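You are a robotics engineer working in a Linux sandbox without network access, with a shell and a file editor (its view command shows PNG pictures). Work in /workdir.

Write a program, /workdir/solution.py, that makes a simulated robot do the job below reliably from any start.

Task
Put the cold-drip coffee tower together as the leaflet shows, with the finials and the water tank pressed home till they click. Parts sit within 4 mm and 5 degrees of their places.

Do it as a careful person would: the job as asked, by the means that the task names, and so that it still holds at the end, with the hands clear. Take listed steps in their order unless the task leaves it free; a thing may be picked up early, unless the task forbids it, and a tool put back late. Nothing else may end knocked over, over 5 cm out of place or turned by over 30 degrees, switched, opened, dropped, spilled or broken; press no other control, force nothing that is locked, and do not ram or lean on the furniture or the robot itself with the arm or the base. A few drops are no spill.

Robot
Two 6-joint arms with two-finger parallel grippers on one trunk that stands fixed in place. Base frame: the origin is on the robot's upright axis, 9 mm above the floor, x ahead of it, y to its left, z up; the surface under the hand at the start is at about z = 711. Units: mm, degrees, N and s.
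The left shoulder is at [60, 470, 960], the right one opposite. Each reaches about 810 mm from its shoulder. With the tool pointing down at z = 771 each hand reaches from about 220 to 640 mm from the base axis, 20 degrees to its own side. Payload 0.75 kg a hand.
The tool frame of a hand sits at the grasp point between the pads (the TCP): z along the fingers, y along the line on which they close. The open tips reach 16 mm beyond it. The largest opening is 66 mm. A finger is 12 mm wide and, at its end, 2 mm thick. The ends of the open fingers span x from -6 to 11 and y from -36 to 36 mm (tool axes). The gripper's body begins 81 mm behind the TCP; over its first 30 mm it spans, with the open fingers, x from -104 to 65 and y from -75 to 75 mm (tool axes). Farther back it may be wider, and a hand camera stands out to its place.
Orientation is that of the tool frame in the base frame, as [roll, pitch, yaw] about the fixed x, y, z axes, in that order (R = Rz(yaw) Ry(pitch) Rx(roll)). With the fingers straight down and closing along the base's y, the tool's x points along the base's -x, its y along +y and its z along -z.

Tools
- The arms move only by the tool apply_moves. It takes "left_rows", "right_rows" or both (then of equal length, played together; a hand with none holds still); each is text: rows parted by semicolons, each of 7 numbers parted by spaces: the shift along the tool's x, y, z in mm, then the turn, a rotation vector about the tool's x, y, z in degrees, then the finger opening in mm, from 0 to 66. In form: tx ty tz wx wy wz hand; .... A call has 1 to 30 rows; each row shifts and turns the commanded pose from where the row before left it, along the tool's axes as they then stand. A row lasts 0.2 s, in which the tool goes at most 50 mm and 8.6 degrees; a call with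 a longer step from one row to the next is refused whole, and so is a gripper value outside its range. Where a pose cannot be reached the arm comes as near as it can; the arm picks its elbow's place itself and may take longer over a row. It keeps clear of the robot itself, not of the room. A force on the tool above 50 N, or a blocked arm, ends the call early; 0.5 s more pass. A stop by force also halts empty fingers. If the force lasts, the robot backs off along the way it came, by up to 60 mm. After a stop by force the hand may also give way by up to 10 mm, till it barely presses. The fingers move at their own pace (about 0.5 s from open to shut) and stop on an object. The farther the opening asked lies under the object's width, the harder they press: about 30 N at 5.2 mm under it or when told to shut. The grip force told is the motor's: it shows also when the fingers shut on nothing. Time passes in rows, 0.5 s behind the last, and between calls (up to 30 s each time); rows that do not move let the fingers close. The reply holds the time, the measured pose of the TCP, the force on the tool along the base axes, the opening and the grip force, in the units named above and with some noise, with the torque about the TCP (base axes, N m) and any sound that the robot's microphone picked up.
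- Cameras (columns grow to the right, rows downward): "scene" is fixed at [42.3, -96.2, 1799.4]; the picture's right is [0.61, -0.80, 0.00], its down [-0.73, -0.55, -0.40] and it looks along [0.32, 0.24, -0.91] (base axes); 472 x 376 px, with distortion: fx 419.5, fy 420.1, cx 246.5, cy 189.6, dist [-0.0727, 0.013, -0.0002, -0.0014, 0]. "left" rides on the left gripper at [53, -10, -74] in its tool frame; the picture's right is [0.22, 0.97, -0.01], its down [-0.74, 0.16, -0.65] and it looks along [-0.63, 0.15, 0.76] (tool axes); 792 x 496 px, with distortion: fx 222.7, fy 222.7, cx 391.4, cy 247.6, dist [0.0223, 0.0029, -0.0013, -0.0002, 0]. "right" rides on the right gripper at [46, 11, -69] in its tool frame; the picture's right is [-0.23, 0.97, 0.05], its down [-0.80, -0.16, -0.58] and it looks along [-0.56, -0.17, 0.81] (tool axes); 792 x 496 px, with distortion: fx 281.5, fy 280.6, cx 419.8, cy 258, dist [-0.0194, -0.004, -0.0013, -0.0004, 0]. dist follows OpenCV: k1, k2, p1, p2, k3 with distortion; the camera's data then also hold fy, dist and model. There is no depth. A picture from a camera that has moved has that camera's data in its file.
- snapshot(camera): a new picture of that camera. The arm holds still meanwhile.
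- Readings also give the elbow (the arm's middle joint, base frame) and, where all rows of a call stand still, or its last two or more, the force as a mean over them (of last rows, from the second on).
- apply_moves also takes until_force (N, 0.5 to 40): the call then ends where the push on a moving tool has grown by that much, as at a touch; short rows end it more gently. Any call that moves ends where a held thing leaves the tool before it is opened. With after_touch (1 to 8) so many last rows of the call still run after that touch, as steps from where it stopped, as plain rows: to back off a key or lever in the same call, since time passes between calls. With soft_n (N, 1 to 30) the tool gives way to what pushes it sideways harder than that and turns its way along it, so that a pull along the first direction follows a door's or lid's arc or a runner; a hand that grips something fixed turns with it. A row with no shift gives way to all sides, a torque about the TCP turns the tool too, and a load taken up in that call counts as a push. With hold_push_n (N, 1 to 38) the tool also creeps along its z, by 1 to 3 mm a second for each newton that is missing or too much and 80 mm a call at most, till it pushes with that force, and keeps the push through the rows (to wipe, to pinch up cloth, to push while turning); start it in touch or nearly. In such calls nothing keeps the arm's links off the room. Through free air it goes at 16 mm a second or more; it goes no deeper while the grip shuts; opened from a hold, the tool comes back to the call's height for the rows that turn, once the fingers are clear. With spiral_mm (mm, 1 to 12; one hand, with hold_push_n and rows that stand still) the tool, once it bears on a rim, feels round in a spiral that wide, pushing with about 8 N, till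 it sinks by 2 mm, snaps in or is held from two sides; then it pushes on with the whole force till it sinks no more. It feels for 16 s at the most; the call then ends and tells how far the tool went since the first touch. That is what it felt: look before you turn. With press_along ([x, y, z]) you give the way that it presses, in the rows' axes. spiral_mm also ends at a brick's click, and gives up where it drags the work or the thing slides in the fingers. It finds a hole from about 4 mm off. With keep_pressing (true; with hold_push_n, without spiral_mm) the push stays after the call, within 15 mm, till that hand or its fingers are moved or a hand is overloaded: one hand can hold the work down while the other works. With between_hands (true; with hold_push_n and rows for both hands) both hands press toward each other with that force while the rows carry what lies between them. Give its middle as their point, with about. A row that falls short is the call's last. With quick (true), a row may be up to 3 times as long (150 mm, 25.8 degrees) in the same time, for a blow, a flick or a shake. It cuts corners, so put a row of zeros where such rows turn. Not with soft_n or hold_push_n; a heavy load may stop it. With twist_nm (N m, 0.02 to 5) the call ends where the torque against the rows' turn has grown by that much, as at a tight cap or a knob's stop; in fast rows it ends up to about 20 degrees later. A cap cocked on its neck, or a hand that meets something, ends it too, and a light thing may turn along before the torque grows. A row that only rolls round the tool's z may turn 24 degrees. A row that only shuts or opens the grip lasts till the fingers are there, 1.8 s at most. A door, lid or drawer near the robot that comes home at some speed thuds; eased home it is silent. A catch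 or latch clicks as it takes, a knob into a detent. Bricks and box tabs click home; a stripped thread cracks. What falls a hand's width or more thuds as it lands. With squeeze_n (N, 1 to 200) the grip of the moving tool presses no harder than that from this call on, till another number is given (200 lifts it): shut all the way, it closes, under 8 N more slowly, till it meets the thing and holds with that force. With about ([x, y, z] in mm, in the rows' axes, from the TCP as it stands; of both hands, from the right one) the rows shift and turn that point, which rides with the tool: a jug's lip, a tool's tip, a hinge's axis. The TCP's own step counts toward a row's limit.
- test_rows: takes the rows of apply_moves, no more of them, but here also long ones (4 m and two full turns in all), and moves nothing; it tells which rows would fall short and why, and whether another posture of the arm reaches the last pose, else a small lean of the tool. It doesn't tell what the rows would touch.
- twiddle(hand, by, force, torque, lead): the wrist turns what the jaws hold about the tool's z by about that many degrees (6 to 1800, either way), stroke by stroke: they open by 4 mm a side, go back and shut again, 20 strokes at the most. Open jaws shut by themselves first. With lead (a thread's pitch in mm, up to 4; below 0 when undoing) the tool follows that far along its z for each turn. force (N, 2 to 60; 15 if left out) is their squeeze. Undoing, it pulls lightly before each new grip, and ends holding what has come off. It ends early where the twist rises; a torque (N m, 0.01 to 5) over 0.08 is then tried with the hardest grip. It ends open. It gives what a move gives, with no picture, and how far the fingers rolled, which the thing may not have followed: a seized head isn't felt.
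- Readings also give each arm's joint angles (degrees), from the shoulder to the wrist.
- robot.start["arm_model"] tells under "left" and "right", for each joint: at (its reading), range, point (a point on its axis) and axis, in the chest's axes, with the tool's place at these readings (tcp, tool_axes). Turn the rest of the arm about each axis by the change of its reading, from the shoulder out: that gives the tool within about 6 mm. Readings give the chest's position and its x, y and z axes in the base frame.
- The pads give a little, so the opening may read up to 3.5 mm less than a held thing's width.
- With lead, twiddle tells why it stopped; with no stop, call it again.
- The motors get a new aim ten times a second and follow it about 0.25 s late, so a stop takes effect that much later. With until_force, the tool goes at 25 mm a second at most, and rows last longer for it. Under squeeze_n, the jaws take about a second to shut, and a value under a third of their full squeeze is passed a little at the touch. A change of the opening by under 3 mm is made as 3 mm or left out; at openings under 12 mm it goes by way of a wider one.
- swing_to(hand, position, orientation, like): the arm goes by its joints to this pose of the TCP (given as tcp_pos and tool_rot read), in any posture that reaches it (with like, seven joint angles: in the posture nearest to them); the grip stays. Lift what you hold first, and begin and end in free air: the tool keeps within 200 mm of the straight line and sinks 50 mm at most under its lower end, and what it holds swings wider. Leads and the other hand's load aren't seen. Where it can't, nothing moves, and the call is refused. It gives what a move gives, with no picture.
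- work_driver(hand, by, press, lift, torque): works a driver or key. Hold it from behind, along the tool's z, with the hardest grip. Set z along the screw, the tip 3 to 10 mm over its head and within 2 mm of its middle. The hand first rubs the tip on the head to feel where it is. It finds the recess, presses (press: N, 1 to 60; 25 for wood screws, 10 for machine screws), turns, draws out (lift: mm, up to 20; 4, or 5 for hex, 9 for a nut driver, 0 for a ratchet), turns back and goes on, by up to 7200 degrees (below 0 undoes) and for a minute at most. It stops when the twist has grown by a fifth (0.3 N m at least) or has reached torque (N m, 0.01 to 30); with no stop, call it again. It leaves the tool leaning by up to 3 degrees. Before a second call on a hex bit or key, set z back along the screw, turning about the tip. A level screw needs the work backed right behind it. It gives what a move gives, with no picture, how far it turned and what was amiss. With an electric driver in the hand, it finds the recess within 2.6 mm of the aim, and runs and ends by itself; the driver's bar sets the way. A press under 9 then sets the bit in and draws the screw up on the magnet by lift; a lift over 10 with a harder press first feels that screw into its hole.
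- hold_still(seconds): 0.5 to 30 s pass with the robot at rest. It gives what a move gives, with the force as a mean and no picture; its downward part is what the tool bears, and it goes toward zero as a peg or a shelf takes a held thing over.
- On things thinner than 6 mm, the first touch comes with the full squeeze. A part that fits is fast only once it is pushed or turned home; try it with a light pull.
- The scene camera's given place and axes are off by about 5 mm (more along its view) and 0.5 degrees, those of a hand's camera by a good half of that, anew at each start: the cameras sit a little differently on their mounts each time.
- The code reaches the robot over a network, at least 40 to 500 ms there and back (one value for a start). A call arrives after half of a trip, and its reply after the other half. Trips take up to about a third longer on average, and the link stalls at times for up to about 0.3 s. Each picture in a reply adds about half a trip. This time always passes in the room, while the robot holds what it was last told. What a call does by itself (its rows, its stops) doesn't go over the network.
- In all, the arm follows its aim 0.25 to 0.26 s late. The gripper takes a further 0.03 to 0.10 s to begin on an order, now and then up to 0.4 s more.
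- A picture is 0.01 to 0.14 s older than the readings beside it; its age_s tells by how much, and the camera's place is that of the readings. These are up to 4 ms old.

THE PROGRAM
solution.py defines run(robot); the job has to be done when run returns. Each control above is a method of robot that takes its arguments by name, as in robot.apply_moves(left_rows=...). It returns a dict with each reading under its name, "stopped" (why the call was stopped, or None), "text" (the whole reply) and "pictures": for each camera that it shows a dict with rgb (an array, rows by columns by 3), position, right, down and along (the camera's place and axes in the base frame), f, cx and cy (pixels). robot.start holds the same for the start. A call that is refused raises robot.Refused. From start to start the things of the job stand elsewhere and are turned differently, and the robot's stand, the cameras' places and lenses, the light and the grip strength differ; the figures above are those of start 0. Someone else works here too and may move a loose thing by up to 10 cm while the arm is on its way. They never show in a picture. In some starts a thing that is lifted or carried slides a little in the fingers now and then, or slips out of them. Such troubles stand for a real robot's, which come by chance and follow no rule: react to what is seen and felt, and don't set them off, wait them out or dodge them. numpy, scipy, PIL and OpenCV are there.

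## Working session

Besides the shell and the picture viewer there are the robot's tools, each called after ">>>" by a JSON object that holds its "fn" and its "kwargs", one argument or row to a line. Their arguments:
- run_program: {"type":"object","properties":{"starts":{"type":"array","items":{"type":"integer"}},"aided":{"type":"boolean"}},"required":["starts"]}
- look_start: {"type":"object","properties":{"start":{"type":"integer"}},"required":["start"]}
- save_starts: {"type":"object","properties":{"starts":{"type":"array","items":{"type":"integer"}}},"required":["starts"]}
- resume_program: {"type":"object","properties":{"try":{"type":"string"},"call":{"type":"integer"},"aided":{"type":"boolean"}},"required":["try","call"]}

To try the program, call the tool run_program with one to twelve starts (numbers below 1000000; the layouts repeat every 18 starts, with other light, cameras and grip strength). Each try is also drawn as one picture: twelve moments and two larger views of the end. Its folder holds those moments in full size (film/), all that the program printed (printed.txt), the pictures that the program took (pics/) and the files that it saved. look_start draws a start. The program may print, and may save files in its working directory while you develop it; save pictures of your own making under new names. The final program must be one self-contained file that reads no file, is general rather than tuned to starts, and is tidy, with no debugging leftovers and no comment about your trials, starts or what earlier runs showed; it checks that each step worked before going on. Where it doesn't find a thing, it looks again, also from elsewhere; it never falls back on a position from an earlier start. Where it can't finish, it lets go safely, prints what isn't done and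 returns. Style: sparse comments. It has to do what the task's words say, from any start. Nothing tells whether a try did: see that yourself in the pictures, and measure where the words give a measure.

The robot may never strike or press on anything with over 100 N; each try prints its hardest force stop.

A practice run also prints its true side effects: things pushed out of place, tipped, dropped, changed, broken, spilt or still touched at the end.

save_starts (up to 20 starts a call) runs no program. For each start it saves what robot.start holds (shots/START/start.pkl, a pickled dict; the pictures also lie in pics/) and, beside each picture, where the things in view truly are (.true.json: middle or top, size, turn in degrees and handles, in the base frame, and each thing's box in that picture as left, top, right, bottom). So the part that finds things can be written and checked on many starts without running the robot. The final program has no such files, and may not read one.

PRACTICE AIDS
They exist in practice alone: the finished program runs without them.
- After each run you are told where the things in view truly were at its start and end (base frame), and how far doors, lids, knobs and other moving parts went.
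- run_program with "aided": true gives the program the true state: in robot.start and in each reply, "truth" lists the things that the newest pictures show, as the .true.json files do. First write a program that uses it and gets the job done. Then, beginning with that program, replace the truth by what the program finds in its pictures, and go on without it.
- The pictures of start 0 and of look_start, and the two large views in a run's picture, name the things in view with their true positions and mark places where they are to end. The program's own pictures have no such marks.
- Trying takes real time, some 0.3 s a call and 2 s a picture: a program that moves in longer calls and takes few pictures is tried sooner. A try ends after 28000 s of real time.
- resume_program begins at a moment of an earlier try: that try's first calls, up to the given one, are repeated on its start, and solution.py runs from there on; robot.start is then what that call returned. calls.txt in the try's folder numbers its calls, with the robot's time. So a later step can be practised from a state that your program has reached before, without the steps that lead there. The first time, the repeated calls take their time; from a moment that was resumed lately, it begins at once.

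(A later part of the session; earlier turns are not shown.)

View /workdir/runs/031_start74/film.png

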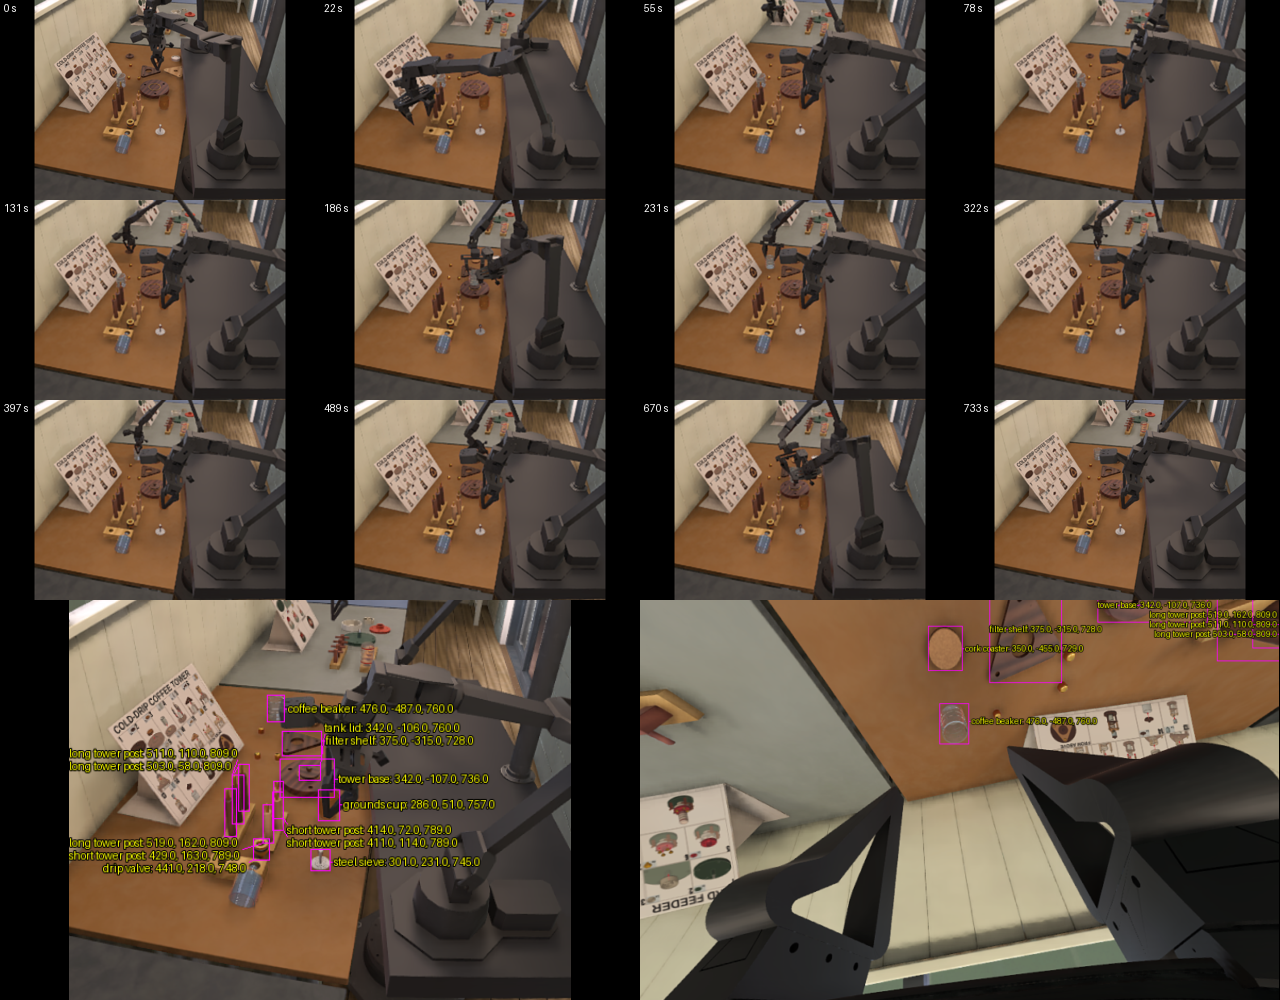

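```bash
cd /workdir && cat src/f_find.py
```

```text
# ---------------------------------------------------------------- finding things

COLOURS = {"coaster": (5.0, 0.28, 0.68), "beaker": (4.96, 0.17, 0.24), "long post": (4.25, 0.42, 0.62),
           "short post": (4.7, 0.34, 0.65), "filter shelf": (4.66, 0.23, 0.32), "valve shelf": (5.17, 0.18, 0.48),
           "cup": (4.67, 0.47, 0.78), "sieve": (5.18, 0.05, 0.09), "spreader": (5.4, 0.04, 0.1),
           "valve": (4.58, 0.37, 0.97), "lid": (4.56, 0.28, 0.37), "finial": (4.61, 0.38, 1.04), "tank": (4.99, -0.05, -0.06)}
USUAL_RESTS = {"long post": [(0, 84.5, 0)], "short post": [(0, 65, 0)], "tank": [(np.pi / 2, 28.5, 2 * np.pi)],
               "leaflet": [(-60 * DEG, 132, 0.8)]}
# What tells one end from the other where a part that lies on its side looks much alike both ways.
ENDS = {kind: SHAPES[kind].section(*heights) for kind, heights in
        {"tank": (-1, 26), "long post": (136, 154), "short post": (90, 111), "cup": (-1, 17)}.items()}
ORDER = (["coaster", "beaker"] + ["long post"] * 3 + ["filter shelf", "cup", "sieve", "spreader"] + ["short post"] * 3
         + ["valve shelf"] + ["finial"] * 3 + ["valve", "tank", "lid"])
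LOW = 40


def grid(xs, ys, step):
    x, y = np.meshgrid(np.arange(*xs, step), np.arange(*ys, step), indexing="ij")
    return np.dstack([x, y, np.zeros(x.shape)])


def evidence(view, shape, scale, rots, places, blur, every=1):
    """Edge support for many poses of a shape, and how much of each the view shows."""
    support, weight = np.zeros((2, len(places)))
    middle = places + rots @ shape.middle * scale
    sharp = view.focal[0] / norm(middle - view.eye)
    slack = shape.extent * sharp[:, None]
    inside = (np.abs(view.project(middle) - view.size / 2) < view.size / 2 + slack).all(1)
    near = np.flatnonzero(inside & (sharp > (0.45 if every > 2 and shape.extent < 150 else 0.33)))
    for i in np.array_split(near, len(near) // 1500 + 1):
        if len(i):
            points, tangents = shape.sketch(rots[i], places[i], view.eye, every)
            points, tangents = np.float32(points * scale + places[i, None]), np.float32(tangents)
            uv = view.project(points)
            seen = (view.shows(points, uv) & view.unclaimed(uv)) * np.minimum(1, sharp[i, None] / 0.9) ** 2
            support[i] = (view.support(uv, view.normals(points, tangents, uv), blur) * seen).mean(1)
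            weight[i] = seen.mean(1)
    return np.array([support, weight])


def calibrate(world, views, rng):
    """Finds the tower's base while the cameras still point degrees off, and learns the arms' errors from it."""
    cells = grid((240, 560), (-280, 330), 7) + world.table * UP
    places = cells.reshape(-1, 3)
    rots = np.broadcast_to(np.eye(3), (len(places), 3, 3))
    maps = []
    for view in views:
        scores = [evidence(view, SHAPES["base"], scale, rots, places, 5, 2) for scale in (0.92, 1.01, 1.1)]
        maps.append(maximum_filter(np.max([s / (w + 0.3) for s, w in scores], 0).reshape(cells.shape[:2]), 7).ravel())
    peak = gaussian_filter(np.square(maps).sum(0).reshape(cells.shape[:2]), 2).argmax()
    views = [views[i] for i in np.argsort([-m[peak] for m in maps])]
    base = world.add("base")
    world.put(base, frame(None, places[peak]), doubt(12, 0.1, 0.03, 5))
    prior, good = (world.mean, world.cov), []
    for view in views:
        world.search([view], [base], world.cov, rng)
        if not good:
            base.anchor = max((base.anchor @ frame(rot_z(a * DEG)) for a in range(0, 120, 3)),
                              key=lambda anchor: hole_support(world, base, anchor, [view]))
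        share, count = world.fit([view], [base])[base]
        if share > 0.4 and count > 100:
            good.append(view)
            world.commit()
        else:
            world.revert()
    base.anchor = max((base.anchor @ frame(rot_z(a * DEG)) for a in range(0, 120, 2)),
                      key=lambda anchor: hole_support(world, base, anchor, good))
    world.mean, world.cov = prior
    world.fit(good, [base])
    return good


def hole_support(world, base, anchor, views):
    pose = nudged(anchor, world.x[base.index])
    points, tangents, _ = joined(base.shape.curves[-3:])
    points, tangents = apply(pose, points * world.scale), tangents @ pose[:3, :3].T
    total = 0
    for view in views:
        world.aim(view)
        uv = view.project(points)
        total += view.support(uv, view.normals(points, tangents, uv), 1.5) @ view.shows(points, uv)
    return total


def tone(world, shape, pose, views):
    """Lightness and two hues of what the views show where a shape would be, as logarithms."""
    points = apply(pose, thinned(shape.middle + 0.85 * (shape.cloud - shape.middle), 60) * world.scale)
    found = [np.zeros((1, 3))]
    for view in views:
        if norm(pose[:3, 3] - view.eye) < 2.5 * view.focal[0]:
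            uv = view.project(points)
            found.append(sample(view.rgb, uv)[view.shows(points, uv) & view.unclaimed(uv)])
    return np.median(np.log(np.vstack(found) + 12) @ TONES.T, 0) / [1.74, 1, 1]


def rate(world, shape, rots, places, views, blur, every=1):
    support, weight = sum((evidence(view, shape, world.scale, rots, places, blur, every) for view in views),
                          np.zeros((2, len(places))))
    return support / (weight + 0.4)


def likeness(world, kind, pose, views):
    def score(shape, colour):
        edges = rate(world, shape, pose[None, :3, :3], pose[None, :3, 3], views, 1.5)[0]
        if not colour:
            return edges
        off = (tone(world, shape, pose, views) - colour) / [0.2, 0.09, 0.1 + 0.15 * colour[2]]
        return edges * (0.3 + 0.7 * np.exp(-(off @ off) / 12))

    whole, middle = score(world.shape(kind), COLOURS.get(kind)), apply(pose, world.shape(kind).middle)
    if kind in ENDS and abs(pose[2, 2]) < 0.7:
        whole = 0.6 * whole + 0.45 * score(ENDS[kind], ENDS[kind].clear and COLOURS[kind])
    return whole * max(0.5, 0.8 ** sum(name == kind and norm(place - middle) < 30 for name, place in world.doubted))


def relief(world, ceiling):
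    """A function for the height of the table beneath points, with whatever lies on it up to a ceiling."""
    points = np.vstack([world.cloud(thing) for thing in world.things])
    points = points[points[:, 2] < world.table + ceiling]
    heights = np.full((400, 800), world.table, np.float32)

    def cells(p):
        return (p[..., 0] / 3).astype(int).clip(0, 399), (p[..., 1] / 3 + 400).astype(int).clip(0, 799)

    np.maximum.at(heights, cells(points), points[:, 2])
    heights = cv2.morphologyEx(heights, cv2.MORPH_CLOSE, np.ones((3, 3), np.uint8))
    return lambda p: heights[cells(p)]


def open_cells(world, views, points, shape):
    """Those of a grid of points that no known thing fills and round which the views show unclaimed edges."""
    total, weight = np.zeros((2,) + points.shape[:2])
    for view in views:
        uv = view.project(points)
        seen = view.shows(points, uv) * np.minimum(1, view.focal[0] / norm(points - view.eye)) ** 2
        total += sample(view.busy(), uv / 4) * seen
        weight += seen
    busy = gaussian_filter(total / (weight + 0.3), 0.6 * shape.extent / (points[0, 1, 1] - points[0, 0, 1])).ravel()
    points = points.reshape(-1, 3)
    for thing in world.things:
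        if not thing.hand:
            busy[thing.shape.distance(unapply(world.pose(thing), points) / world.scale) < 0] = 0
    return points[busy >= min(0.13, busy.max())]


class Resting:
    """Poses of a shape that rests one way, as rows of x, y, heading, rise and two tilts."""

    def __init__(self, world, shape, rest):
        self.world, self.shape = world, shape
        self.lean, self.height, self.period = rest

    def poses(self, rows):
        rots = Rotation.from_euler("xyz", rows[:, [4, 5, 2]]).as_matrix() @ rot_y(self.lean)
        return rots, rows[:, [0, 1, 3]] + (self.height * UP - rots @ self.shape.middle) * self.world.scale + self.world.table * UP

    def scatter(self, middles):
        turns = max(1, int(self.period * self.shape.extent / 12))
        headings = self.period * (np.arange(turns) / turns - 0.5)
        return np.pad(np.c_[np.tile(middles[:, :2], (turns, 1)), headings.repeat(len(middles))], ((0, 0), (0, 3)))

    def prop(self, rows, ground):
        """Raises the poses that cut into something, and tilts them till they lie lowest."""
        def rise(rows):
            rots, places = self.poses(rows)
            points = thinned(self.shape.cloud, 41) * self.world.scale @ rots.transpose(0, 2, 1) + places[:, None]
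            return (ground(points) - points[..., 2]).max(1)

        rises = rise(rows)
        rows = rows[rises >= min(4, rises.max())]
        for step in np.radians([20, 10, 5, 2.5]):
            tilts = np.pad(list(itertools.product((0, -step, step), repeat=2)), ((0, 0), (4, 0)))
            rows = rows + tilts[np.argmin([rise(rows + tilt) + 2 * norm(tilt) for tilt in tilts], 0)]
        rows[:, 3] += rise(rows)
        return rows

    def distinct(self, rows, score, apart, most):
        rows, kept = rows[np.argsort(-score)], []
        while len(rows) and len(kept) < most:
            kept.append(rows[0])
            rows = rows[norm((rows - rows[0])[:, :3] * [1, 1, max(self.shape.extent / 2, 15)]) > apart]
        return np.array(kept)


def candidates(world, kind, rest, views, region, rng, propped=False):
    """The best poses for a kind of thing that rests a given way in a region: on the table, or on what lies there."""
    shape = world.shape(kind)
    way, ground = Resting(world, shape, rest), relief(world, LOW if propped else 0)
    step, count = 12 if shape.extent > 150 else 8 if way.period else 5, 20 if shape.extent < 20 else 7
    cells = grid(*region, step)
    cells[..., 2] = ground(cells) + way.height * world.scale
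    rows = way.scatter(open_cells(world, views, cells, shape))
    if propped:
        rows = np.vstack([way.prop(part, ground) for part in np.array_split(rows, len(rows) // 5000 + 1)])
    rows = rows[np.argsort(-rate(world, shape, *way.poses(rows), views, 5 if way.period else 3, 4))[:1500]]
    rows = way.distinct(rows, rate(world, shape, *way.poses(rows), views, 3), 9, 4 * count)
    freedom = np.r_[1, 1, bool(way.period) / shape.extent, 0.7 * propped, [propped / shape.extent] * 2]
    for blur, scatter in [(3, 2.5)] * (1 + 2 * propped) + [(1.5, 1.2), (1.5, 0.6)]:
        tries = rows[:, None] + np.vstack([np.zeros(6), rng.normal(size=(23, 6)) * scatter * freedom])
        score = rate(world, shape, *way.poses(tries.reshape(-1, 6)), views, blur).reshape(tries.shape[:2])
        rows = tries[np.arange(len(tries)), score.argmax(1)]
    inside = (rows[:, :2] == rows[:, :2].clip(*np.transpose(region))).all(1)
    return [frame(*pose) for pose in zip(*way.poses(way.distinct(rows, score.max(1) * inside, 12, count)))]


def ways_to_rest(world, kind, any_way):
    """Pairs of a rest and whether something props the thing up; the usual one first."""
    own = world.shape(kind).rests()
    ways = [(rest, False) for rest in dict.fromkeys(USUAL_RESTS.get(kind, []) + own)] + [(rest, True) for rest in own]
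    return ways if any_way and kind in SHAPES else ways[:1]


def claim(world, thing, views, bare=0):
    """Marks the pixels that a thing explains; of a broad one, up to a radius of bare, only the edges."""
    pose, shape, points = world.pose(thing), thing.shape, world.cloud(thing)
    for view in views:
        world.aim(view)
        ahead = unapply(view.pose, points)[:, 2] > 20
        if 60 < shape.radius < bare:
            eye = unapply(pose, view.eye) / world.scale
            edges, tangents, _ = shape.edges(eye)
            strokes = np.stack([edges - 1.3 * tangents, edges + 1.3 * tangents], 1)[~shape.hides(edges, eye)]
            strokes = apply(pose, strokes * world.scale)
            strokes = view.project(strokes)[unapply(view.pose, strokes[:, 0])[:, 2] > 20]
            cv2.polylines(view.claimed, list(strokes.round().astype(np.int32)), False, 1, 5)
        elif ahead.sum() > 2:
            hull = cv2.convexHull(view.project(points[ahead]).round().astype(np.int32))
            cv2.fillConvexPoly(view.claimed, hull, 1)
            cv2.polylines(view.claimed, [hull], True, 1, 4)


def claim_all(world, views, bare):
    for view in views:
        view.claimed[:] = 0
    for thing in world.things:
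        claim(world, thing, views, bare)


def identify(world, kinds, views, region, rng, least, any_way=False):
    """Yields (kind, pose) for as many of these kinds as it finds, the likeliest first. The caller claims each."""
    kinds, pool = list(kinds), []
    claim_all(world, views, 150 * any_way)
    for kind in dict.fromkeys(kinds):
        for rest, propped in ways_to_rest(world, kind, any_way):
            pool += [(likeness(world, kind, pose, views) - 0.06 * propped, kind, pose)
                     for pose in candidates(world, kind, rest, views, region, rng, propped)]
    while pool:
        pool.sort(key=lambda entry: entry[0])
        score, kind, pose = pool.pop()
        if kind in kinds and score > least and not overlaps(world, kind, pose):
            now = likeness(world, kind, pose, views)
            if now < score - 0.02:
                pool.append((now, kind, pose))
            else:
                kinds.remove(kind)
                yield kind, pose


def rivals(world, thing, views, rng):
    """The other poses in which a thing may lie at about its place."""
    region = world.cloud(thing).mean(0)[:2, None] + np.array([-1, 1]) * (10 + thing.shape.extent / 2)
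    world.things.remove(thing)
    claim_all(world, views, np.inf)
    poses = [pose for rest, propped in ways_to_rest(world, thing.kind, True)
             for pose in candidates(world, thing.kind, rest, views, region, rng, propped)[:5 if rest[2] else 2]
             if not overlaps(world, thing.kind, pose)]
    world.things.append(thing)
    return poses


def overlaps(world, kind, pose):
    """Whether a thing in this pose would cut into another or lie behind the leaflet."""
    points = apply(pose, thinned(world.shape(kind).cloud, 80) * world.scale)
    for thing in world.things:
        local = unapply(world.pose(thing), points) / world.scale
        free = np.maximum(thing.shape.outside(local), local[:, 2]) if thing.kind == "leaflet" else thing.shape.distance(local)
        if np.mean(free < -3) > 0.12:
            return True
    return False


def lies_flat(world, thing, pose):
    lean, height = arccos(pose[2, 2]), (pose[2, 3] - world.table) / world.scale + pose[2, :3] @ thing.shape.middle
    return any(abs(lean - rest[0]) < 2.5 * DEG and abs(height - rest[1]) < 1.5 for rest in thing.shape.rests())


def resting_doubt(world, thing, pose):
    if not lies_flat(world, thing, pose) or thing.kind == "valve":
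        return doubt(3, 1.5, 2.5, 4)
    return doubt(3, 0.3, 0.3, 3) if pose[2, 2] > 0.99 else doubt(3, 0.5, 1, 4)


def settle(world, thing, pose):
    """Notes a thing as resting at about this pose."""
    world.put(thing, pose, resting_doubt(world, thing, pose))
    thing.lean = arccos(pose[2, 2])
```

```bash
cd /workdir && sed -n 1,400p src/h_job.py
```

```text
# ---------------------------------------------------------------- looking and moving

# Hand poses that together see the whole mat, for the right arm: (bearing, distance, tilt, roll, swerve).
SURVEY = [(0, 280, -15, 0, 0), (-20, 220, -15, -50, 0), (-20, 340, -15, -80, 0), (-20, 460, -15, -80, 0),
          (0, 460, -15, -80, 0), (15, 470, 0, 0, 0), (50, 460, 15, -40, 0), (40, 220, 15, -40, 0), (50, 280, 15, -40, 0),
          (60, 400, -15, 40, 0), (62, 400, 35, 20, -25), (44, 410, 35, 60, 25)]

# Stages of a search: how far off to look, how far off to expect the thing, how far inside the mat, least likeness.
SEARCHES = [(1, 150, (20, 40), 0.26), (190, 300, (20, 40), 0.22)] + [(190, 300, (20, 40), 0.18)] * 2
SWEEPS = [(1500, 1500, (20, 40), 0.16)] * 3 + [(1500, 1500, (0, 0), 0.1)] * 3

# How much of a part's outline usually matches edges, where that isn't 0.6; and the share of it that counts as seen.
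USUAL_MATCH = {"coaster": 0.5, "beaker": 0.38, "cup": 0.4, "finial": 0.42, "valve": 0.45, "tank": 0.27}
LEAST_MATCH = 0.5


def log(*a):
    pass


def shown(pose, goal):
    return (gap(goal, pose) / [1, 1, 1, DEG, DEG, DEG]).round(1)


class Lost(Exception):
    """Raised with a thing that is not where it should be."""


def spread_over(world):
    """Places on the table between the things that lie on it."""
    cells = grid((215, 800), (-800, 800), 15).reshape(-1, 3)
    middles = [world.middle(thing)[:2] for thing in world.things]
    return cells[Delaunay(middles).find_simplex(cells[:, :2]) >= 0]


class Rig:
    """The two arms with their cameras, and what they know of the table."""

    def __init__(self, robot):
        self.robot = robot
        self.arms = {side: Arm(robot, side) for side in HANDS}
        self.world = World(self.arms)
        self.rng = np.random.default_rng(0)
        self.base = self.region = self.mat = None
        self.sweeps = 0

    def tower(self):
        return [thing for thing in self.world.things if thing.built]

    def missing(self):
        return list((Counter(ORDER + list(FIXTURES)) - Counter(thing.kind for thing in self.world.things)).elements())

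    def held(self, side):
        return next((thing for thing in self.world.things if thing.hand == side), None)

    def load(self, side):
        thing = self.held(side)
        return thing and (thing.shape, self.world.local(thing))

    def look(self, side):
        reply = self.robot.snapshot(camera=side)
        self.arms[side].listen(reply)
        return self.world.view(side, reply["pictures"][side])

    def survey(self):
        views = []
        for arm in self.arms.values():
            arm.swing(HOME)
        for side, arm in self.arms.items():
            sign = DEG if side == "right" else -DEG
            for angle, distance, tilt, roll, swerve in SURVEY:
                at = SHOULDER[side] + rot_z(sign * angle)[:, 0] * distance - 5 * UP
                arm.swing(joints(side, frame(tool_rot(sign * (angle + swerve), tilt * DEG, sign * roll), at)))
                arm.rest()
                views.append(self.look(side))
            arm.swing(HOME)
        self.take_in(views)

    def take_in(self, views):
        world = self.world
        if len(calibrate(world, views, self.rng)) < 2:
            raise Trouble("the base is not in sight")
        self.base = world.things[0]
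        self.base.built = True
        y = world.pose(self.base)[1, 3]
        self.region = (170, 800), (y - 610, y + 610)
        self.take_stock([kind for kind in ORDER if kind != "tank"], views, self.region, 0.3, False)
        world.fit(views, world.things)
        self.take_stock(FIXTURES, views, self.region, 0.25, False)
        for least, any_way in ((0.25, False), (0.25, True), (0.2, True)):
            self.take_stock(self.missing(), views, self.region, least, any_way)
        world.fit(views, [thing for thing in world.things if thing.kind in SHAPES])
        world.commit()
        self.mat = spread_over(world)
        for rack, post in itertools.product(world.all("short rack"), world.all("short post")):
            peg = apply(inverse(world.pose(rack)) @ world.pose(post), PEG.cloud * world.scale) / world.scale
            rack.shape.cloud = np.vstack([rack.shape.cloud, peg[rack.shape.outside(peg) < 0]])
        log("missing", self.missing(), "scale", world.scale, "table", world.table)

    def take_stock(self, kinds, views, region, least, any_way):
        world, found = self.world, []
        for kind, pose in identify(world, kinds, views, region, self.rng, least, any_way):
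            found.append(world.add(kind))
            settle(world, found[-1], pose)
            claim(world, found[-1], views)
        return found

    def match(self, views, group, others, cov):
        """Fits a group of things from where they should be, and from where a search puts them if that is much better."""
        world = self.world

        def fit():
            for view in views:
                view.slack = np.zeros(6)
            found = world.fit(views, group + others)
            shares, counts = np.array([found[thing] for thing in group]).T
            return shares / [USUAL_MATCH.get(thing.kind, 0.6) for thing in group] @ counts / max(counts.sum(), 20)

        start = world.x
        quality, kept = fit(), (world.x, world.posterior)
        if quality < 0.85:
            world.x = start
            world.search(views, group, cov, self.rng)
            searched = fit()
            log("    searched %.2f %.2f" % (quality, searched))
            if searched > quality + 0.1:
                return searched
            world.x, world.posterior = kept
        return quality

    def observe(self, views, thing, tower=()):
        """Refines the belief from new pictures, if they show the thing about where it should be."""
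        world, tower = self.world, [part for part in tower if part is not thing]
        standing = self.match(views, tower, [], world.cov) if tower else 1
        if standing < LEAST_MATCH:
            log("  obs tower %.2f BAD" % standing)
            world.revert()
            raise Lost(self.base)
        quality = self.match(views, [thing], tower, world.posterior if tower else world.cov)
        log("  obs %s %.2f tower %.2f" % (thing.kind, quality, standing), "BAD" * bool(quality < LEAST_MATCH))
        if quality < LEAST_MATCH:
            world.revert()
            return False
        world.commit()
        return True

    def strays(self, views):
        """The things that these views should show clearly, and don't."""
        things = [thing for thing in self.world.things
                  if not (thing.hand or thing.vouched or thing.built and thing is not self.base)]
        found = self.world.support(views, things, 3)
        log("   near", *["%s %.2f/%d" % (t.kind, s / c, c) for t, s, c in zip(things, *found) if c > 20 and s < 0.3 * c])
        return [thing for thing, support, count in zip(things, *found)
                if count > 15 + thing.shape.extent / 2 and support < 0.14 * count]

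    def confirm(self, thing, side):
        """Checks that a loose part and its neighbours still lie where they were, and measures the part afresh."""
        world, views = self.world, [self.look(side)]
        world.loosen(thing.index, resting_doubt(world, thing, world.pose(thing)) * 0.8)
        for stray in self.strays(views) if self.observe(views, thing) else [thing]:
            raise Lost(stray)

    def looks_at(self, target, steep):
        views = []
        for side in HANDS:
            if norm((target - SHOULDER[side])[:2]) < 800 and self.watch(side, target, steep=steep):
                self.arms[side].rest()
                views.append(self.look(side))
        return views

    def searches(self, track):
        """Looks along a track, then farther and farther off. Yields the views, their region and the least likeness."""
        views, track = [], np.reshape(track, (-1, 3))[:, :2].clip(*np.transpose(self.region))
        spots = np.vstack([thinned(track, int(norm(track[-1] - track[0]) / 150) + 1),
                           grid((220, 760), np.add(self.region[1], 110), 170).reshape(-1, 3)[:, :2]])
        off, done = cKDTree(track).query(spots)[0], -1
        for near, reach, rim, least in SEARCHES + SWEEPS * (self.sweeps < 12):
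            self.sweeps += near > 1000
            for spot in spots[(off > done) & (off <= near)]:
                views += self.looks_at(np.r_[spot, self.world.table], 60)
            box, done = np.c_[track.min(0) - reach, track.max(0) + reach], near
            yield views, box.clip(*np.add(self.region, np.outer(rim, [1, -1])).T[..., None]), least

    def examine(self, thing, views):
        """Settles from close views which way a thing lies, and tells whether it is there at all."""
        world, usual = self.world, USUAL_MATCH.get(thing.kind, 0.6)

        def fit(pose):
            world.revert()
            settle(world, thing, pose)
            share, count = world.fit(views, [thing])[thing]
            return (share - usual / 3) * count * (1 if lies_flat(world, thing, pose) else 0.85), share / usual, count

        poses = [world.pose(thing)] + rivals(world, thing, views, self.rng)
        fits = [fit(pose) for pose in poses]
        log("  examined", thing.kind, *["%d:%.0f/%.2f" % (arccos(p[2, 2]) / DEG, *f[:2]) for f, p in sorted(zip(fits, poses), key=lambda e: -e[0][0])[:8]])
        _, quality, count = fit(poses[fits.index(max(fits))])
        if quality > 0.55 and count > 20:
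            world.commit()
            return True
        world.revert()
        return False

    def seek(self, kind, track):
        """Finds a thing that is missing, and with it any others that prove to have moved."""
        world = self.world
        for views, region, least in self.searches(track):
            strays = [thing for thing in self.strays(views) if not thing.built]
            world.things = [thing for thing in world.things if thing not in strays]
            found = self.take_stock([kind] + [thing.kind for thing in strays], views, region, least, True)
            for thing in found + strays:
                thing.vouched = True
                if thing in found and thing.kind in SHAPES:
                    close = [view for steep in (60, 30) for view in self.looks_at(world.middle(thing), steep)]
                    views += close
                    if not self.examine(thing, close or views):
                        world.doubted.append((thing.kind, world.middle(thing)))
                        world.things.remove(thing)
                elif thing in strays and thing.kind != kind and thing.kind in self.missing():
                    world.things.append(thing)
                log("  stray" if thing in strays else "  found" if thing in world.things else "  false", thing.kind, world.middle(thing) - world.table * UP, world.pose(thing)[:3, 2])
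            if any(thing in found for thing in world.all(kind)):
                return True
            if kind in FIXTURES:
                break
        return False

    def seek_tower(self):
        world, tower = self.world, self.tower()
        for views, region, least in self.searches(world.pose(self.base)[:3, 3]):
            rest = world.things = [thing for thing in world.things if not thing.built]
            found = self.take_stock(["base"], views, region, least, False)
            world.things = tower + [thing for thing in rest if thing not in found]
            if found:
                old, fits = world.pose(self.base), []
                for angle in np.radians(np.arange(-60, 60, 3)):
                    pose = frame(rot_z(angle) @ old[:3, :3], np.r_[world.pose(found[0])[:2, 3], old[2, 3]])
                    world.carry(tower, pose @ np.linalg.inv(world.pose(self.base)))
                    fits.append((world.support(views, tower, 1.5)[0].sum(), angle, pose))
                world.carry(tower, max(fits)[2] @ np.linalg.inv(world.pose(self.base)))
                world.jolt(tower, doubt(3, 0.1, 0.02, 3))
                log("  found tower", world.pose(self.base)[:3, 3], max(fits)[1] / DEG)
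                if self.match(views, tower, [], world.cov) > LEAST_MATCH:
                    world.commit()
                    self.base.vouched = True
                    return
                world.revert()
        raise Trouble("the tower is nowhere in sight")

    def travel(self, side, goal):
        """Swings an arm to a posture, round whatever is in the way."""
        arm, world, barred = self.arms[side], self.world, []
        room = Room(world, side, other_arm=[self.arms[other(side)].q])
        while np.abs(goal - arm.q).max() > 4 * DEG:
            if len(barred) > 3:
                raise Trouble("the %s arm is blocked" % side)
            world.loosen(ARM_STATES[side][:9], [0.06 * DEG] * 6 + [0.5] * 3)
            for q in room.route(arm.q, goal, arm.width, self.load(side), barred, self.rng):
                arm.swing(q)
                if self.held(side):
                    self.feel(self.held(side))
                if np.abs(q - arm.q).max() > 4 * DEG:
                    log("  swing STOP", arm.stopped, (q - arm.q) / DEG)
                    barred.append(q)
                    break

    def hover(self, side, station):
        self.travel(other(side), HOME)
        self.travel(side, self.world.joints(side, station.above, station.q))

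    def feel(self, thing):
        """Checks by the grip's width that a part is between the fingers."""
        if abs(self.arms[thing.grasp.side].width - thing.grasp.width + 0.5) > 5:
            log("  WIDTH", self.arms[thing.grasp.side].width)
            raise Lost(thing)
        thing.felt_at = self.world.middle(thing)

    def watch(self, side, target, planned=(), steep=30):
        q = viewpoint(self.world, side, target, [self.arms[other(side)].q, *planned], steep, self.load(side))
        if q is not None:
            with contextlib.suppress(Trouble):
                self.travel(side, q)
                return True
        return False

    def glide(self, side, goal, step):
        """Takes the tool to a pose, easing out; on a way down it is over the goal before it arrives."""
        arm, world = self.arms[side], self.world
        start, path = world.tool(side), [arm.q]
        move = gap(start, goal)
        count = int(norm(move * [1, 1, 1, 150, 150, 150]) / step * 1.4) + 1
        haste = np.array([1.4, 1.4, 1, 1.4, 1.4, 1.4])
        for share in np.sin(np.arange(1, count + 1) / count * np.pi / 2) ** 1.3:
            path.append(world.joints(side, nudged(start, move * np.minimum(1, share * haste)), path[-1]))
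        arm.follow(path[1:], keep=0.9)
        log("    glide", shown(world.tool(side), goal), arm.force, arm.stopped or "")

    def inch(self, side, wanted, way, stride, firm=False):
        """Steps along a way, correcting what is off it, till the wanted shift is made or something resists."""
        arm, pushes, owed = self.arms[side], [1.0], 0.0
        while wanted() @ way > 0.7 and len(pushes) < 40:
            ahead = wanted() @ way
            step, off = min(ahead + 0.3, np.clip(ahead / 2, 2.2, stride)), wanted() - ahead * way
            arm.shift(step * way + off * max(0, 1 - 0.7 * firm / (norm(off) + 1e-6)))
            owed = 0.7 * max(owed, 0) + step - ahead + wanted() @ way
            rise = -arm.force @ way - np.median(pushes)
            pushes.append(-arm.force @ way)
            log("      inch", wanted().round(1), "step %.1f owed %.1f" % (step, owed), arm.force, arm.stopped or "")
            if arm.stopped or owed > 4 + firm or (rise > 3 + 3 * firm and owed > 0.8 and len(pushes) > 2):
                return False
        return True


# ---------------------------------------------------------------- the job

# Where each part goes: (what carries it, height of its foot on that, how deep it slides in or on).
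SEATS = {"coaster": ("base", 21.8, 3), "beaker": ("coaster", 12, 0), "long post": ("base", 6.8, 15.3),
         "filter shelf": ("base", 127.7, 32.5), "cup": ("filter shelf", -8, 18), "sieve": ("cup", 22, 44),
         "spreader": ("cup", 60.3, 6), "short post": ("long post", 131.2, 22), "valve shelf": ("base", 226.4, 22),
         "finial": ("short post", 98, 12), "valve": ("valve shelf", -16, 26), "tank": ("valve", 33.5, 14),
         "lid": ("tank", 82, 5)}
CLICKS = ("finial", "tank")
TOLERANCES = {"beaker": 2.3, "finial": 5, "tank": 5}
ATTEMPTS, PECKS, HARDEST_PUSH = 14, 8, 38

Seat = namedtuple("Seat", "host offset depth")


def facing(thing, pose, like):
    """The one of a part's equivalent poses that is turned most like another."""
    rot = pose[:3, :3].T @ like[:3, :3]
    angle = np.arctan2(rot[1, 0] - rot[0, 1], rot[0, 0] + rot[1, 1])
    return pose @ frame(rot_z(angle if thing.kind in GRIPS else angle - wrap(angle, 2 * np.pi / 3)))


class Builder(Rig):
    def seat_pose(self, seat):
        if not seat.host:
            return seat.offset
        spin = rot_z(bearing(self.world.pose(self.base)[:3, 0]))
        return frame(spin, apply(self.world.pose(seat.host), seat.offset * self.world.scale))

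    def offset(self, thing, seat):
        pose = self.world.pose(thing)
        return gap(facing(thing, self.seat_pose(seat), pose), pose)

    def sits(self, thing, seat, within):
        off = self.offset(thing, seat)
        return max(norm(off[:2]), off[2], norm(off[3:]) / (1.4 * DEG)) < within

    def choose(self, kind):
        """The loose part of a kind that is nearest to the base, and the free seat farthest from its side."""
        world = self.world
        host, height, depth = SEATS[kind]
        offsets = CORNERS if kind == "long post" else [np.zeros(3)]
        seats = [Seat(thing, offset + height * UP, depth * world.scale) for thing in world.all(host) for offset in offsets]
        seats = [seat for seat in seats
                 if all(norm(self.offset(thing, seat)[:2]) > 20 for thing in world.all(kind) if thing.built)]
        thing = min((thing for thing in world.all(kind) if not thing.built),
                    key=lambda thing: (not thing.hand, world.pose(thing)[2, 2] < 0.9,
                                       norm(gap(world.pose(thing), world.pose(self.base))[:2])))
        shoulder = SHOULDER[thing.hand or HANDS[bool(world.pose(thing)[1, 3] < 0)]]
        return thing, max(seats, key=lambda seat: norm(self.seat_pose(seat)[:3, 3] - shoulder))

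    def sight(self, thing, eyes, slide, tower=()):
        """Measures how a part sits in the hand, allowing for it to have slid and turned between the fingertips."""
        self.feel(thing)
        views = [self.look(eye) for eye in eyes]
        for shift, tilt in ((slide, 2.5 * slide), (4, 10), (4, 20)):
            self.world.jolt([thing], np.r_[shift, slide / 3, shift, np.radians([tilt / 3, tilt, tilt / 3])], 10 * UP)
            if self.observe(views, thing, tower):
                log("  in hand", shown(self.world.local(thing), inverse(thing.grasp.pose)))
                return
        raise Lost(thing)

    def pick(self, thing, grasp, station):
        world, side, arm = self.world, grasp.side, self.arms[grasp.side]

        def tool():
            return facing(thing, world.pose(thing), station.pose @ inverse(station.grip)) @ station.grip

        def wanted():
            return gap(world.tool(side), tool())[:3]

        self.hover(side, station)
        arm.rest()
        self.confirm(thing, side)
        arm.opening = station.opening
        back, lift = station.slide, gap(station.pose, station.above)[:3]
        clear = world.cloud(thing)[:, 2].max() + 22 - tool()[2, 3]
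        self.glide(side, shifted(tool(), back + min(clear, lift[2]) * UP), 10)
        self.confirm(thing, side)
        if not back.any() and wanted()[2] < -25:
            self.glide(side, shifted(tool(), 10 * UP), 6)
        if not self.inch(side, lambda: wanted() + back, -UP, 6) and wanted()[2] < min(-3, grasp.pad - 11):
            thing.failed.append(grasp)
            self.glide(side, station.above, 9)
            return
```

```bash
cd /workdir && sed -n 640,900p src/h_job.py; head -60 runs/031_start74/log.txt | cut -c1-170
```

```text
                thing.vouched = True
                world.things.append(thing)
        except Lost as lost:
            self.recover(*lost.args)
        finally:
            world.shunned = []

    def inspect(self, thing):
        """Makes sure that a part that stands freely in the tower hasn't been knocked out of its place."""
        views = self.looks_at(self.world.middle(thing), 40)
        self.world.loosen(thing.index, doubt(3, 0.2, 0.3, 1))
        seen = not views or self.observe(views, thing, self.tower())
        log("  inspected", self.offset(thing, thing.seat)[:3])
        thing.built = seen and self.sits(thing, thing.seat, TOLERANCES[thing.kind] + 0.5)
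        if not seen:
            raise Lost(thing)

    def advance(self, kind):
        """Makes the next move toward getting a part of this kind into the tower."""
        if all(thing.built for thing in self.world.all(kind)) and not self.seek(kind, self.world.pose(self.base)[:3, 3]):
            raise Trouble("the %s is nowhere in sight" % kind)
        thing, seat = self.choose(kind)
        mover = self.held("left") or self.held("right") or self.in_the_way(thing) or thing
        regrasp = mover.hand and any(grasp is mover.grasp for grasp in mover.failed)
        try:
            self.move(mover, seat if mover is thing and not regrasp else None)
        except Trouble as trouble:
            log("  TROUBLE", trouble)
            if mover.vouched and not mover.hand:
                self.world.doubted.append((mover.kind, self.world.middle(mover)))
                with contextlib.suppress(Trouble):
                    self.push(mover)
            raise Lost(mover) from trouble

    def loose(self):
        return list((Counter(ORDER) - Counter(thing.kind for thing in self.tower())).elements())

    def build(self):
        attempts, clearings, shaken = Counter(), ATTEMPTS, True
        for loose in iter(self.loose, []):
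            try:
                idle = not any(map(self.held, HANDS))
                hemmed = shaken and idle and clearings and self.hemmed_in()
                if hemmed:
                    clearings -= 1
                    with contextlib.suppress(Trouble):
                        self.move(hemmed, None)
                        continue
                attempts[len(loose)] += 1
                if attempts[len(loose)] > ATTEMPTS:
                    raise Trouble("the %s does not go into its place" % loose[0])
                # Till the filter shelf is on, whatever falls can hit the beaker.
                if idle and "filter shelf" in loose[:4 if shaken else 1] and "beaker" not in loose:
                    self.inspect(*self.world.all("beaker"))
                shaken = False
                self.advance(self.loose()[0])
            except Lost as lost:
                shaken = True
                self.recover(*lost.args)

    def finish(self):
        """Sets down whatever is still held, and takes the hands clear."""
        for side, arm in self.arms.items():
            with contextlib.suppress(Trouble, Lost, self.robot.Refused):
                if self.held(side):
                    self.withdraw(side)
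                    self.move(self.held(side), None)
            with contextlib.suppress(Trouble, Lost, self.robot.Refused):
                thing = self.held(side)
                if thing:
                    self.inch(side, lambda: (self.world.table - self.world.cloud(thing)[:, 2].min()) * UP, -UP, 8)
                    self.world.things.remove(thing)
                if arm.opening < WIDEST:
                    arm.grip(span(arm.width))
                self.withdraw(side)
                self.travel(side, HOME)

    def undone(self):
        return (["a %s is not in place" % kind for kind in self.loose()]
                + ["a finial or the tank has not clicked home"] * bool(self.unclicked()))


def run(robot):
    builder = Builder(robot)
    try:
        builder.survey()
        builder.build()
    except Exception as trouble:
        print("Giving up:", repr(trouble))
    if builder.base:
        builder.finish()
    undone = builder.undone()
    print("Not done: " + "; ".join(undone) if undone else "The tower is complete.")
78/84 missing [] scale 1.0077996516325771 table 723.5733117480077
78/84 saved 0
78/84 COASTER right lean 0  cost 3.3 skew 0
81/84   obs coaster 1.27 tower 1.00 
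81/84    near
82/119     glide [-0.5 -1.  -2.  -0.1 -0.   0.1] [1.6 0.  2.4] 
83/119   obs coaster 1.29 tower 1.00 
83/119    near
84/121       inch [-0.9  0.5 -6.4] step 5.3 owed 1.1 [-2.2  0.1  1.3] 
85/122       inch [ 0.5 -0.6 -3.8] step 3.2 owed 1.4 [0.4 0.  1.1] 
86/123       inch [-0.2  0.  -1.3] step 2.2 owed 0.6 [-4.2 -0.1  1.3] 
87/124       inch [-0.1  0.4 -0.5] step 1.6 owed 1.2 [-3.   1.1  1.7] 
88/125       inch [ 8.6  6.2 -0.9] step 6.0 owed 0.5 [-4.9  0.3  1. ] 
89/126       inch [ 4.   1.7 -0.3] step 5.3 owed -0.6 [-5.5 -0.1  0.5] 
90/127       inch [ 2.7  1.6 -0.6] step 2.2 owed 1.0 [-4.2  0.2  1.2] 
91/128       inch [-0.   0.1 -0.8] step 2.2 owed -0.2 [-5.2  0.3  0.3] 
92/129   grip 58.5 of 60.5 [-0.   0.1  0.8 -0.   0.  -0. ]
93/131     glide [ 0.8  1.8  1.7 -0.1 -0.1  0.1] [ 0.2  1.6 -2.5] 
94/131   obs coaster 1.09 tower 1.00 
94/131   in hand [-0.6  0.5  1.1 -0.2 -0.2 -0. ]
94/131   to seat
101/131   obs coaster 0.92 tower 1.03 
101/131   in hand [-0.4  0.6  1.  -0.1  0.3 -0. ]
102/142     glide [ 0.2  0.1 -0.4 -0.3  0.1  0. ] [0.4 0.8 1.3] 
104/142   obs coaster 0.89 tower 0.97 
104/142   in hand [-0.5  0.4  0.9  0.   0.3 -0. ]
105/143       inch [-0.5  0.2 -8.6] step 2.5 owed 0.4 [1.4 0.1 1.2] 
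106/144       inch [ 1.1 -0.1 -5. ] step 2.5 owed -0.8 [ 1.7 -0.3  1.3] 
107/145       inch [-1.9 -1.3 -3.7] step 2.5 owed 1.1 [-2.5 -2.6  1.1] 
108/146       inch [ 0.4 -0.2 -2.7] step 2.2 owed 2.0 [ 3.3  4.  -2.8] 
109/147       inch [ 0.7 -0.6  0.2] step 2.2 owed 0.8 [-0.1 -0.8  4.2] 
109/147   at 0 [-0.7  0.5 -0.2  0.3 -0.4  0.1]
111/147   obs coaster 1.22 tower 0.93 
111/147   in hand [-0.4  0.5  1.1 -0.   0.3 -0. ]
111/147   seen at [-0.7  0.3 -0.4  0.3 -0.3 -0. ]
113/151     glide [-0.3  0.2  2.9  0.1  0.   0.1] [ 2.8  3.4 -1.8] 
114/153     glide [ 1.5 -0.1  0.6  0.3 -0.1 -0.2] [ 0.3  0.1 -2.7] 
117/153   obs coaster 1.37 tower 1.03 
117/153   end [-0.5  0.2 -0.7  0.2 -0.2 -0. ]
117/153 saved 1
117/153 BEAKER right lean 20  cost 0.8 skew 0
122/153   obs beaker 0.92 tower 1.00 
122/153    near
123/162     glide [-0.3  0.8  0.4 -0.   0.  -0.1] [0.7 0.7 2. ] 
124/162   obs beaker 0.97 tower 1.00 
124/162    near
125/164     glide [-0.6  0.3  0.2  0.1 -0.   0. ] [1.7 0.5 0.3] 
126/165       inch [-0.2  0.4 -4.4] step 5.1 owed -0.7 [1.4 1.  0.9] 
127/166       inch [ 0.3  1.  -1.9] step 2.2 owed -0.3 [-0.6 -0.4  1.7] 
128/167       inch [-1.8 -0.7 -1.9] step 2.2 owed 2.2 [-0.9 -0.1  1.6] 
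129/168       inch [-0.6 -0.7 -0.9] step 2.2 owed 2.7 [ 4.8  3.6 -1.8] 
130/169       inch [ 0.7 -0.1  1.2] step 1.2 owed 1.0 [ 6.   4.4 -2. ] 
131/170   grip 55.8 of 56.4 [-0.7 -0.6 -1.   0.2  0.3  0.1]
132/172     glide [-0.4 -0.2 -2.  -0.3  0.2  0.1] [-0.7 -0.1 -3. ] 
133/172   obs beaker 1.02 tower 1.00 
133/172   in hand [-0.7  0.5  0.4  0.   0.4  0.1]
133/172   to seat
140/172   obs beaker 0.92 tower 0.96 
140/172   in hand [-0.5  0.5  0.5 -0.   0.6  0.1]
141/184     glide [ 1.9  3.6  7.7  0.9 -0.6 -0.1] [-0.2 -0.3 13.1] 
```

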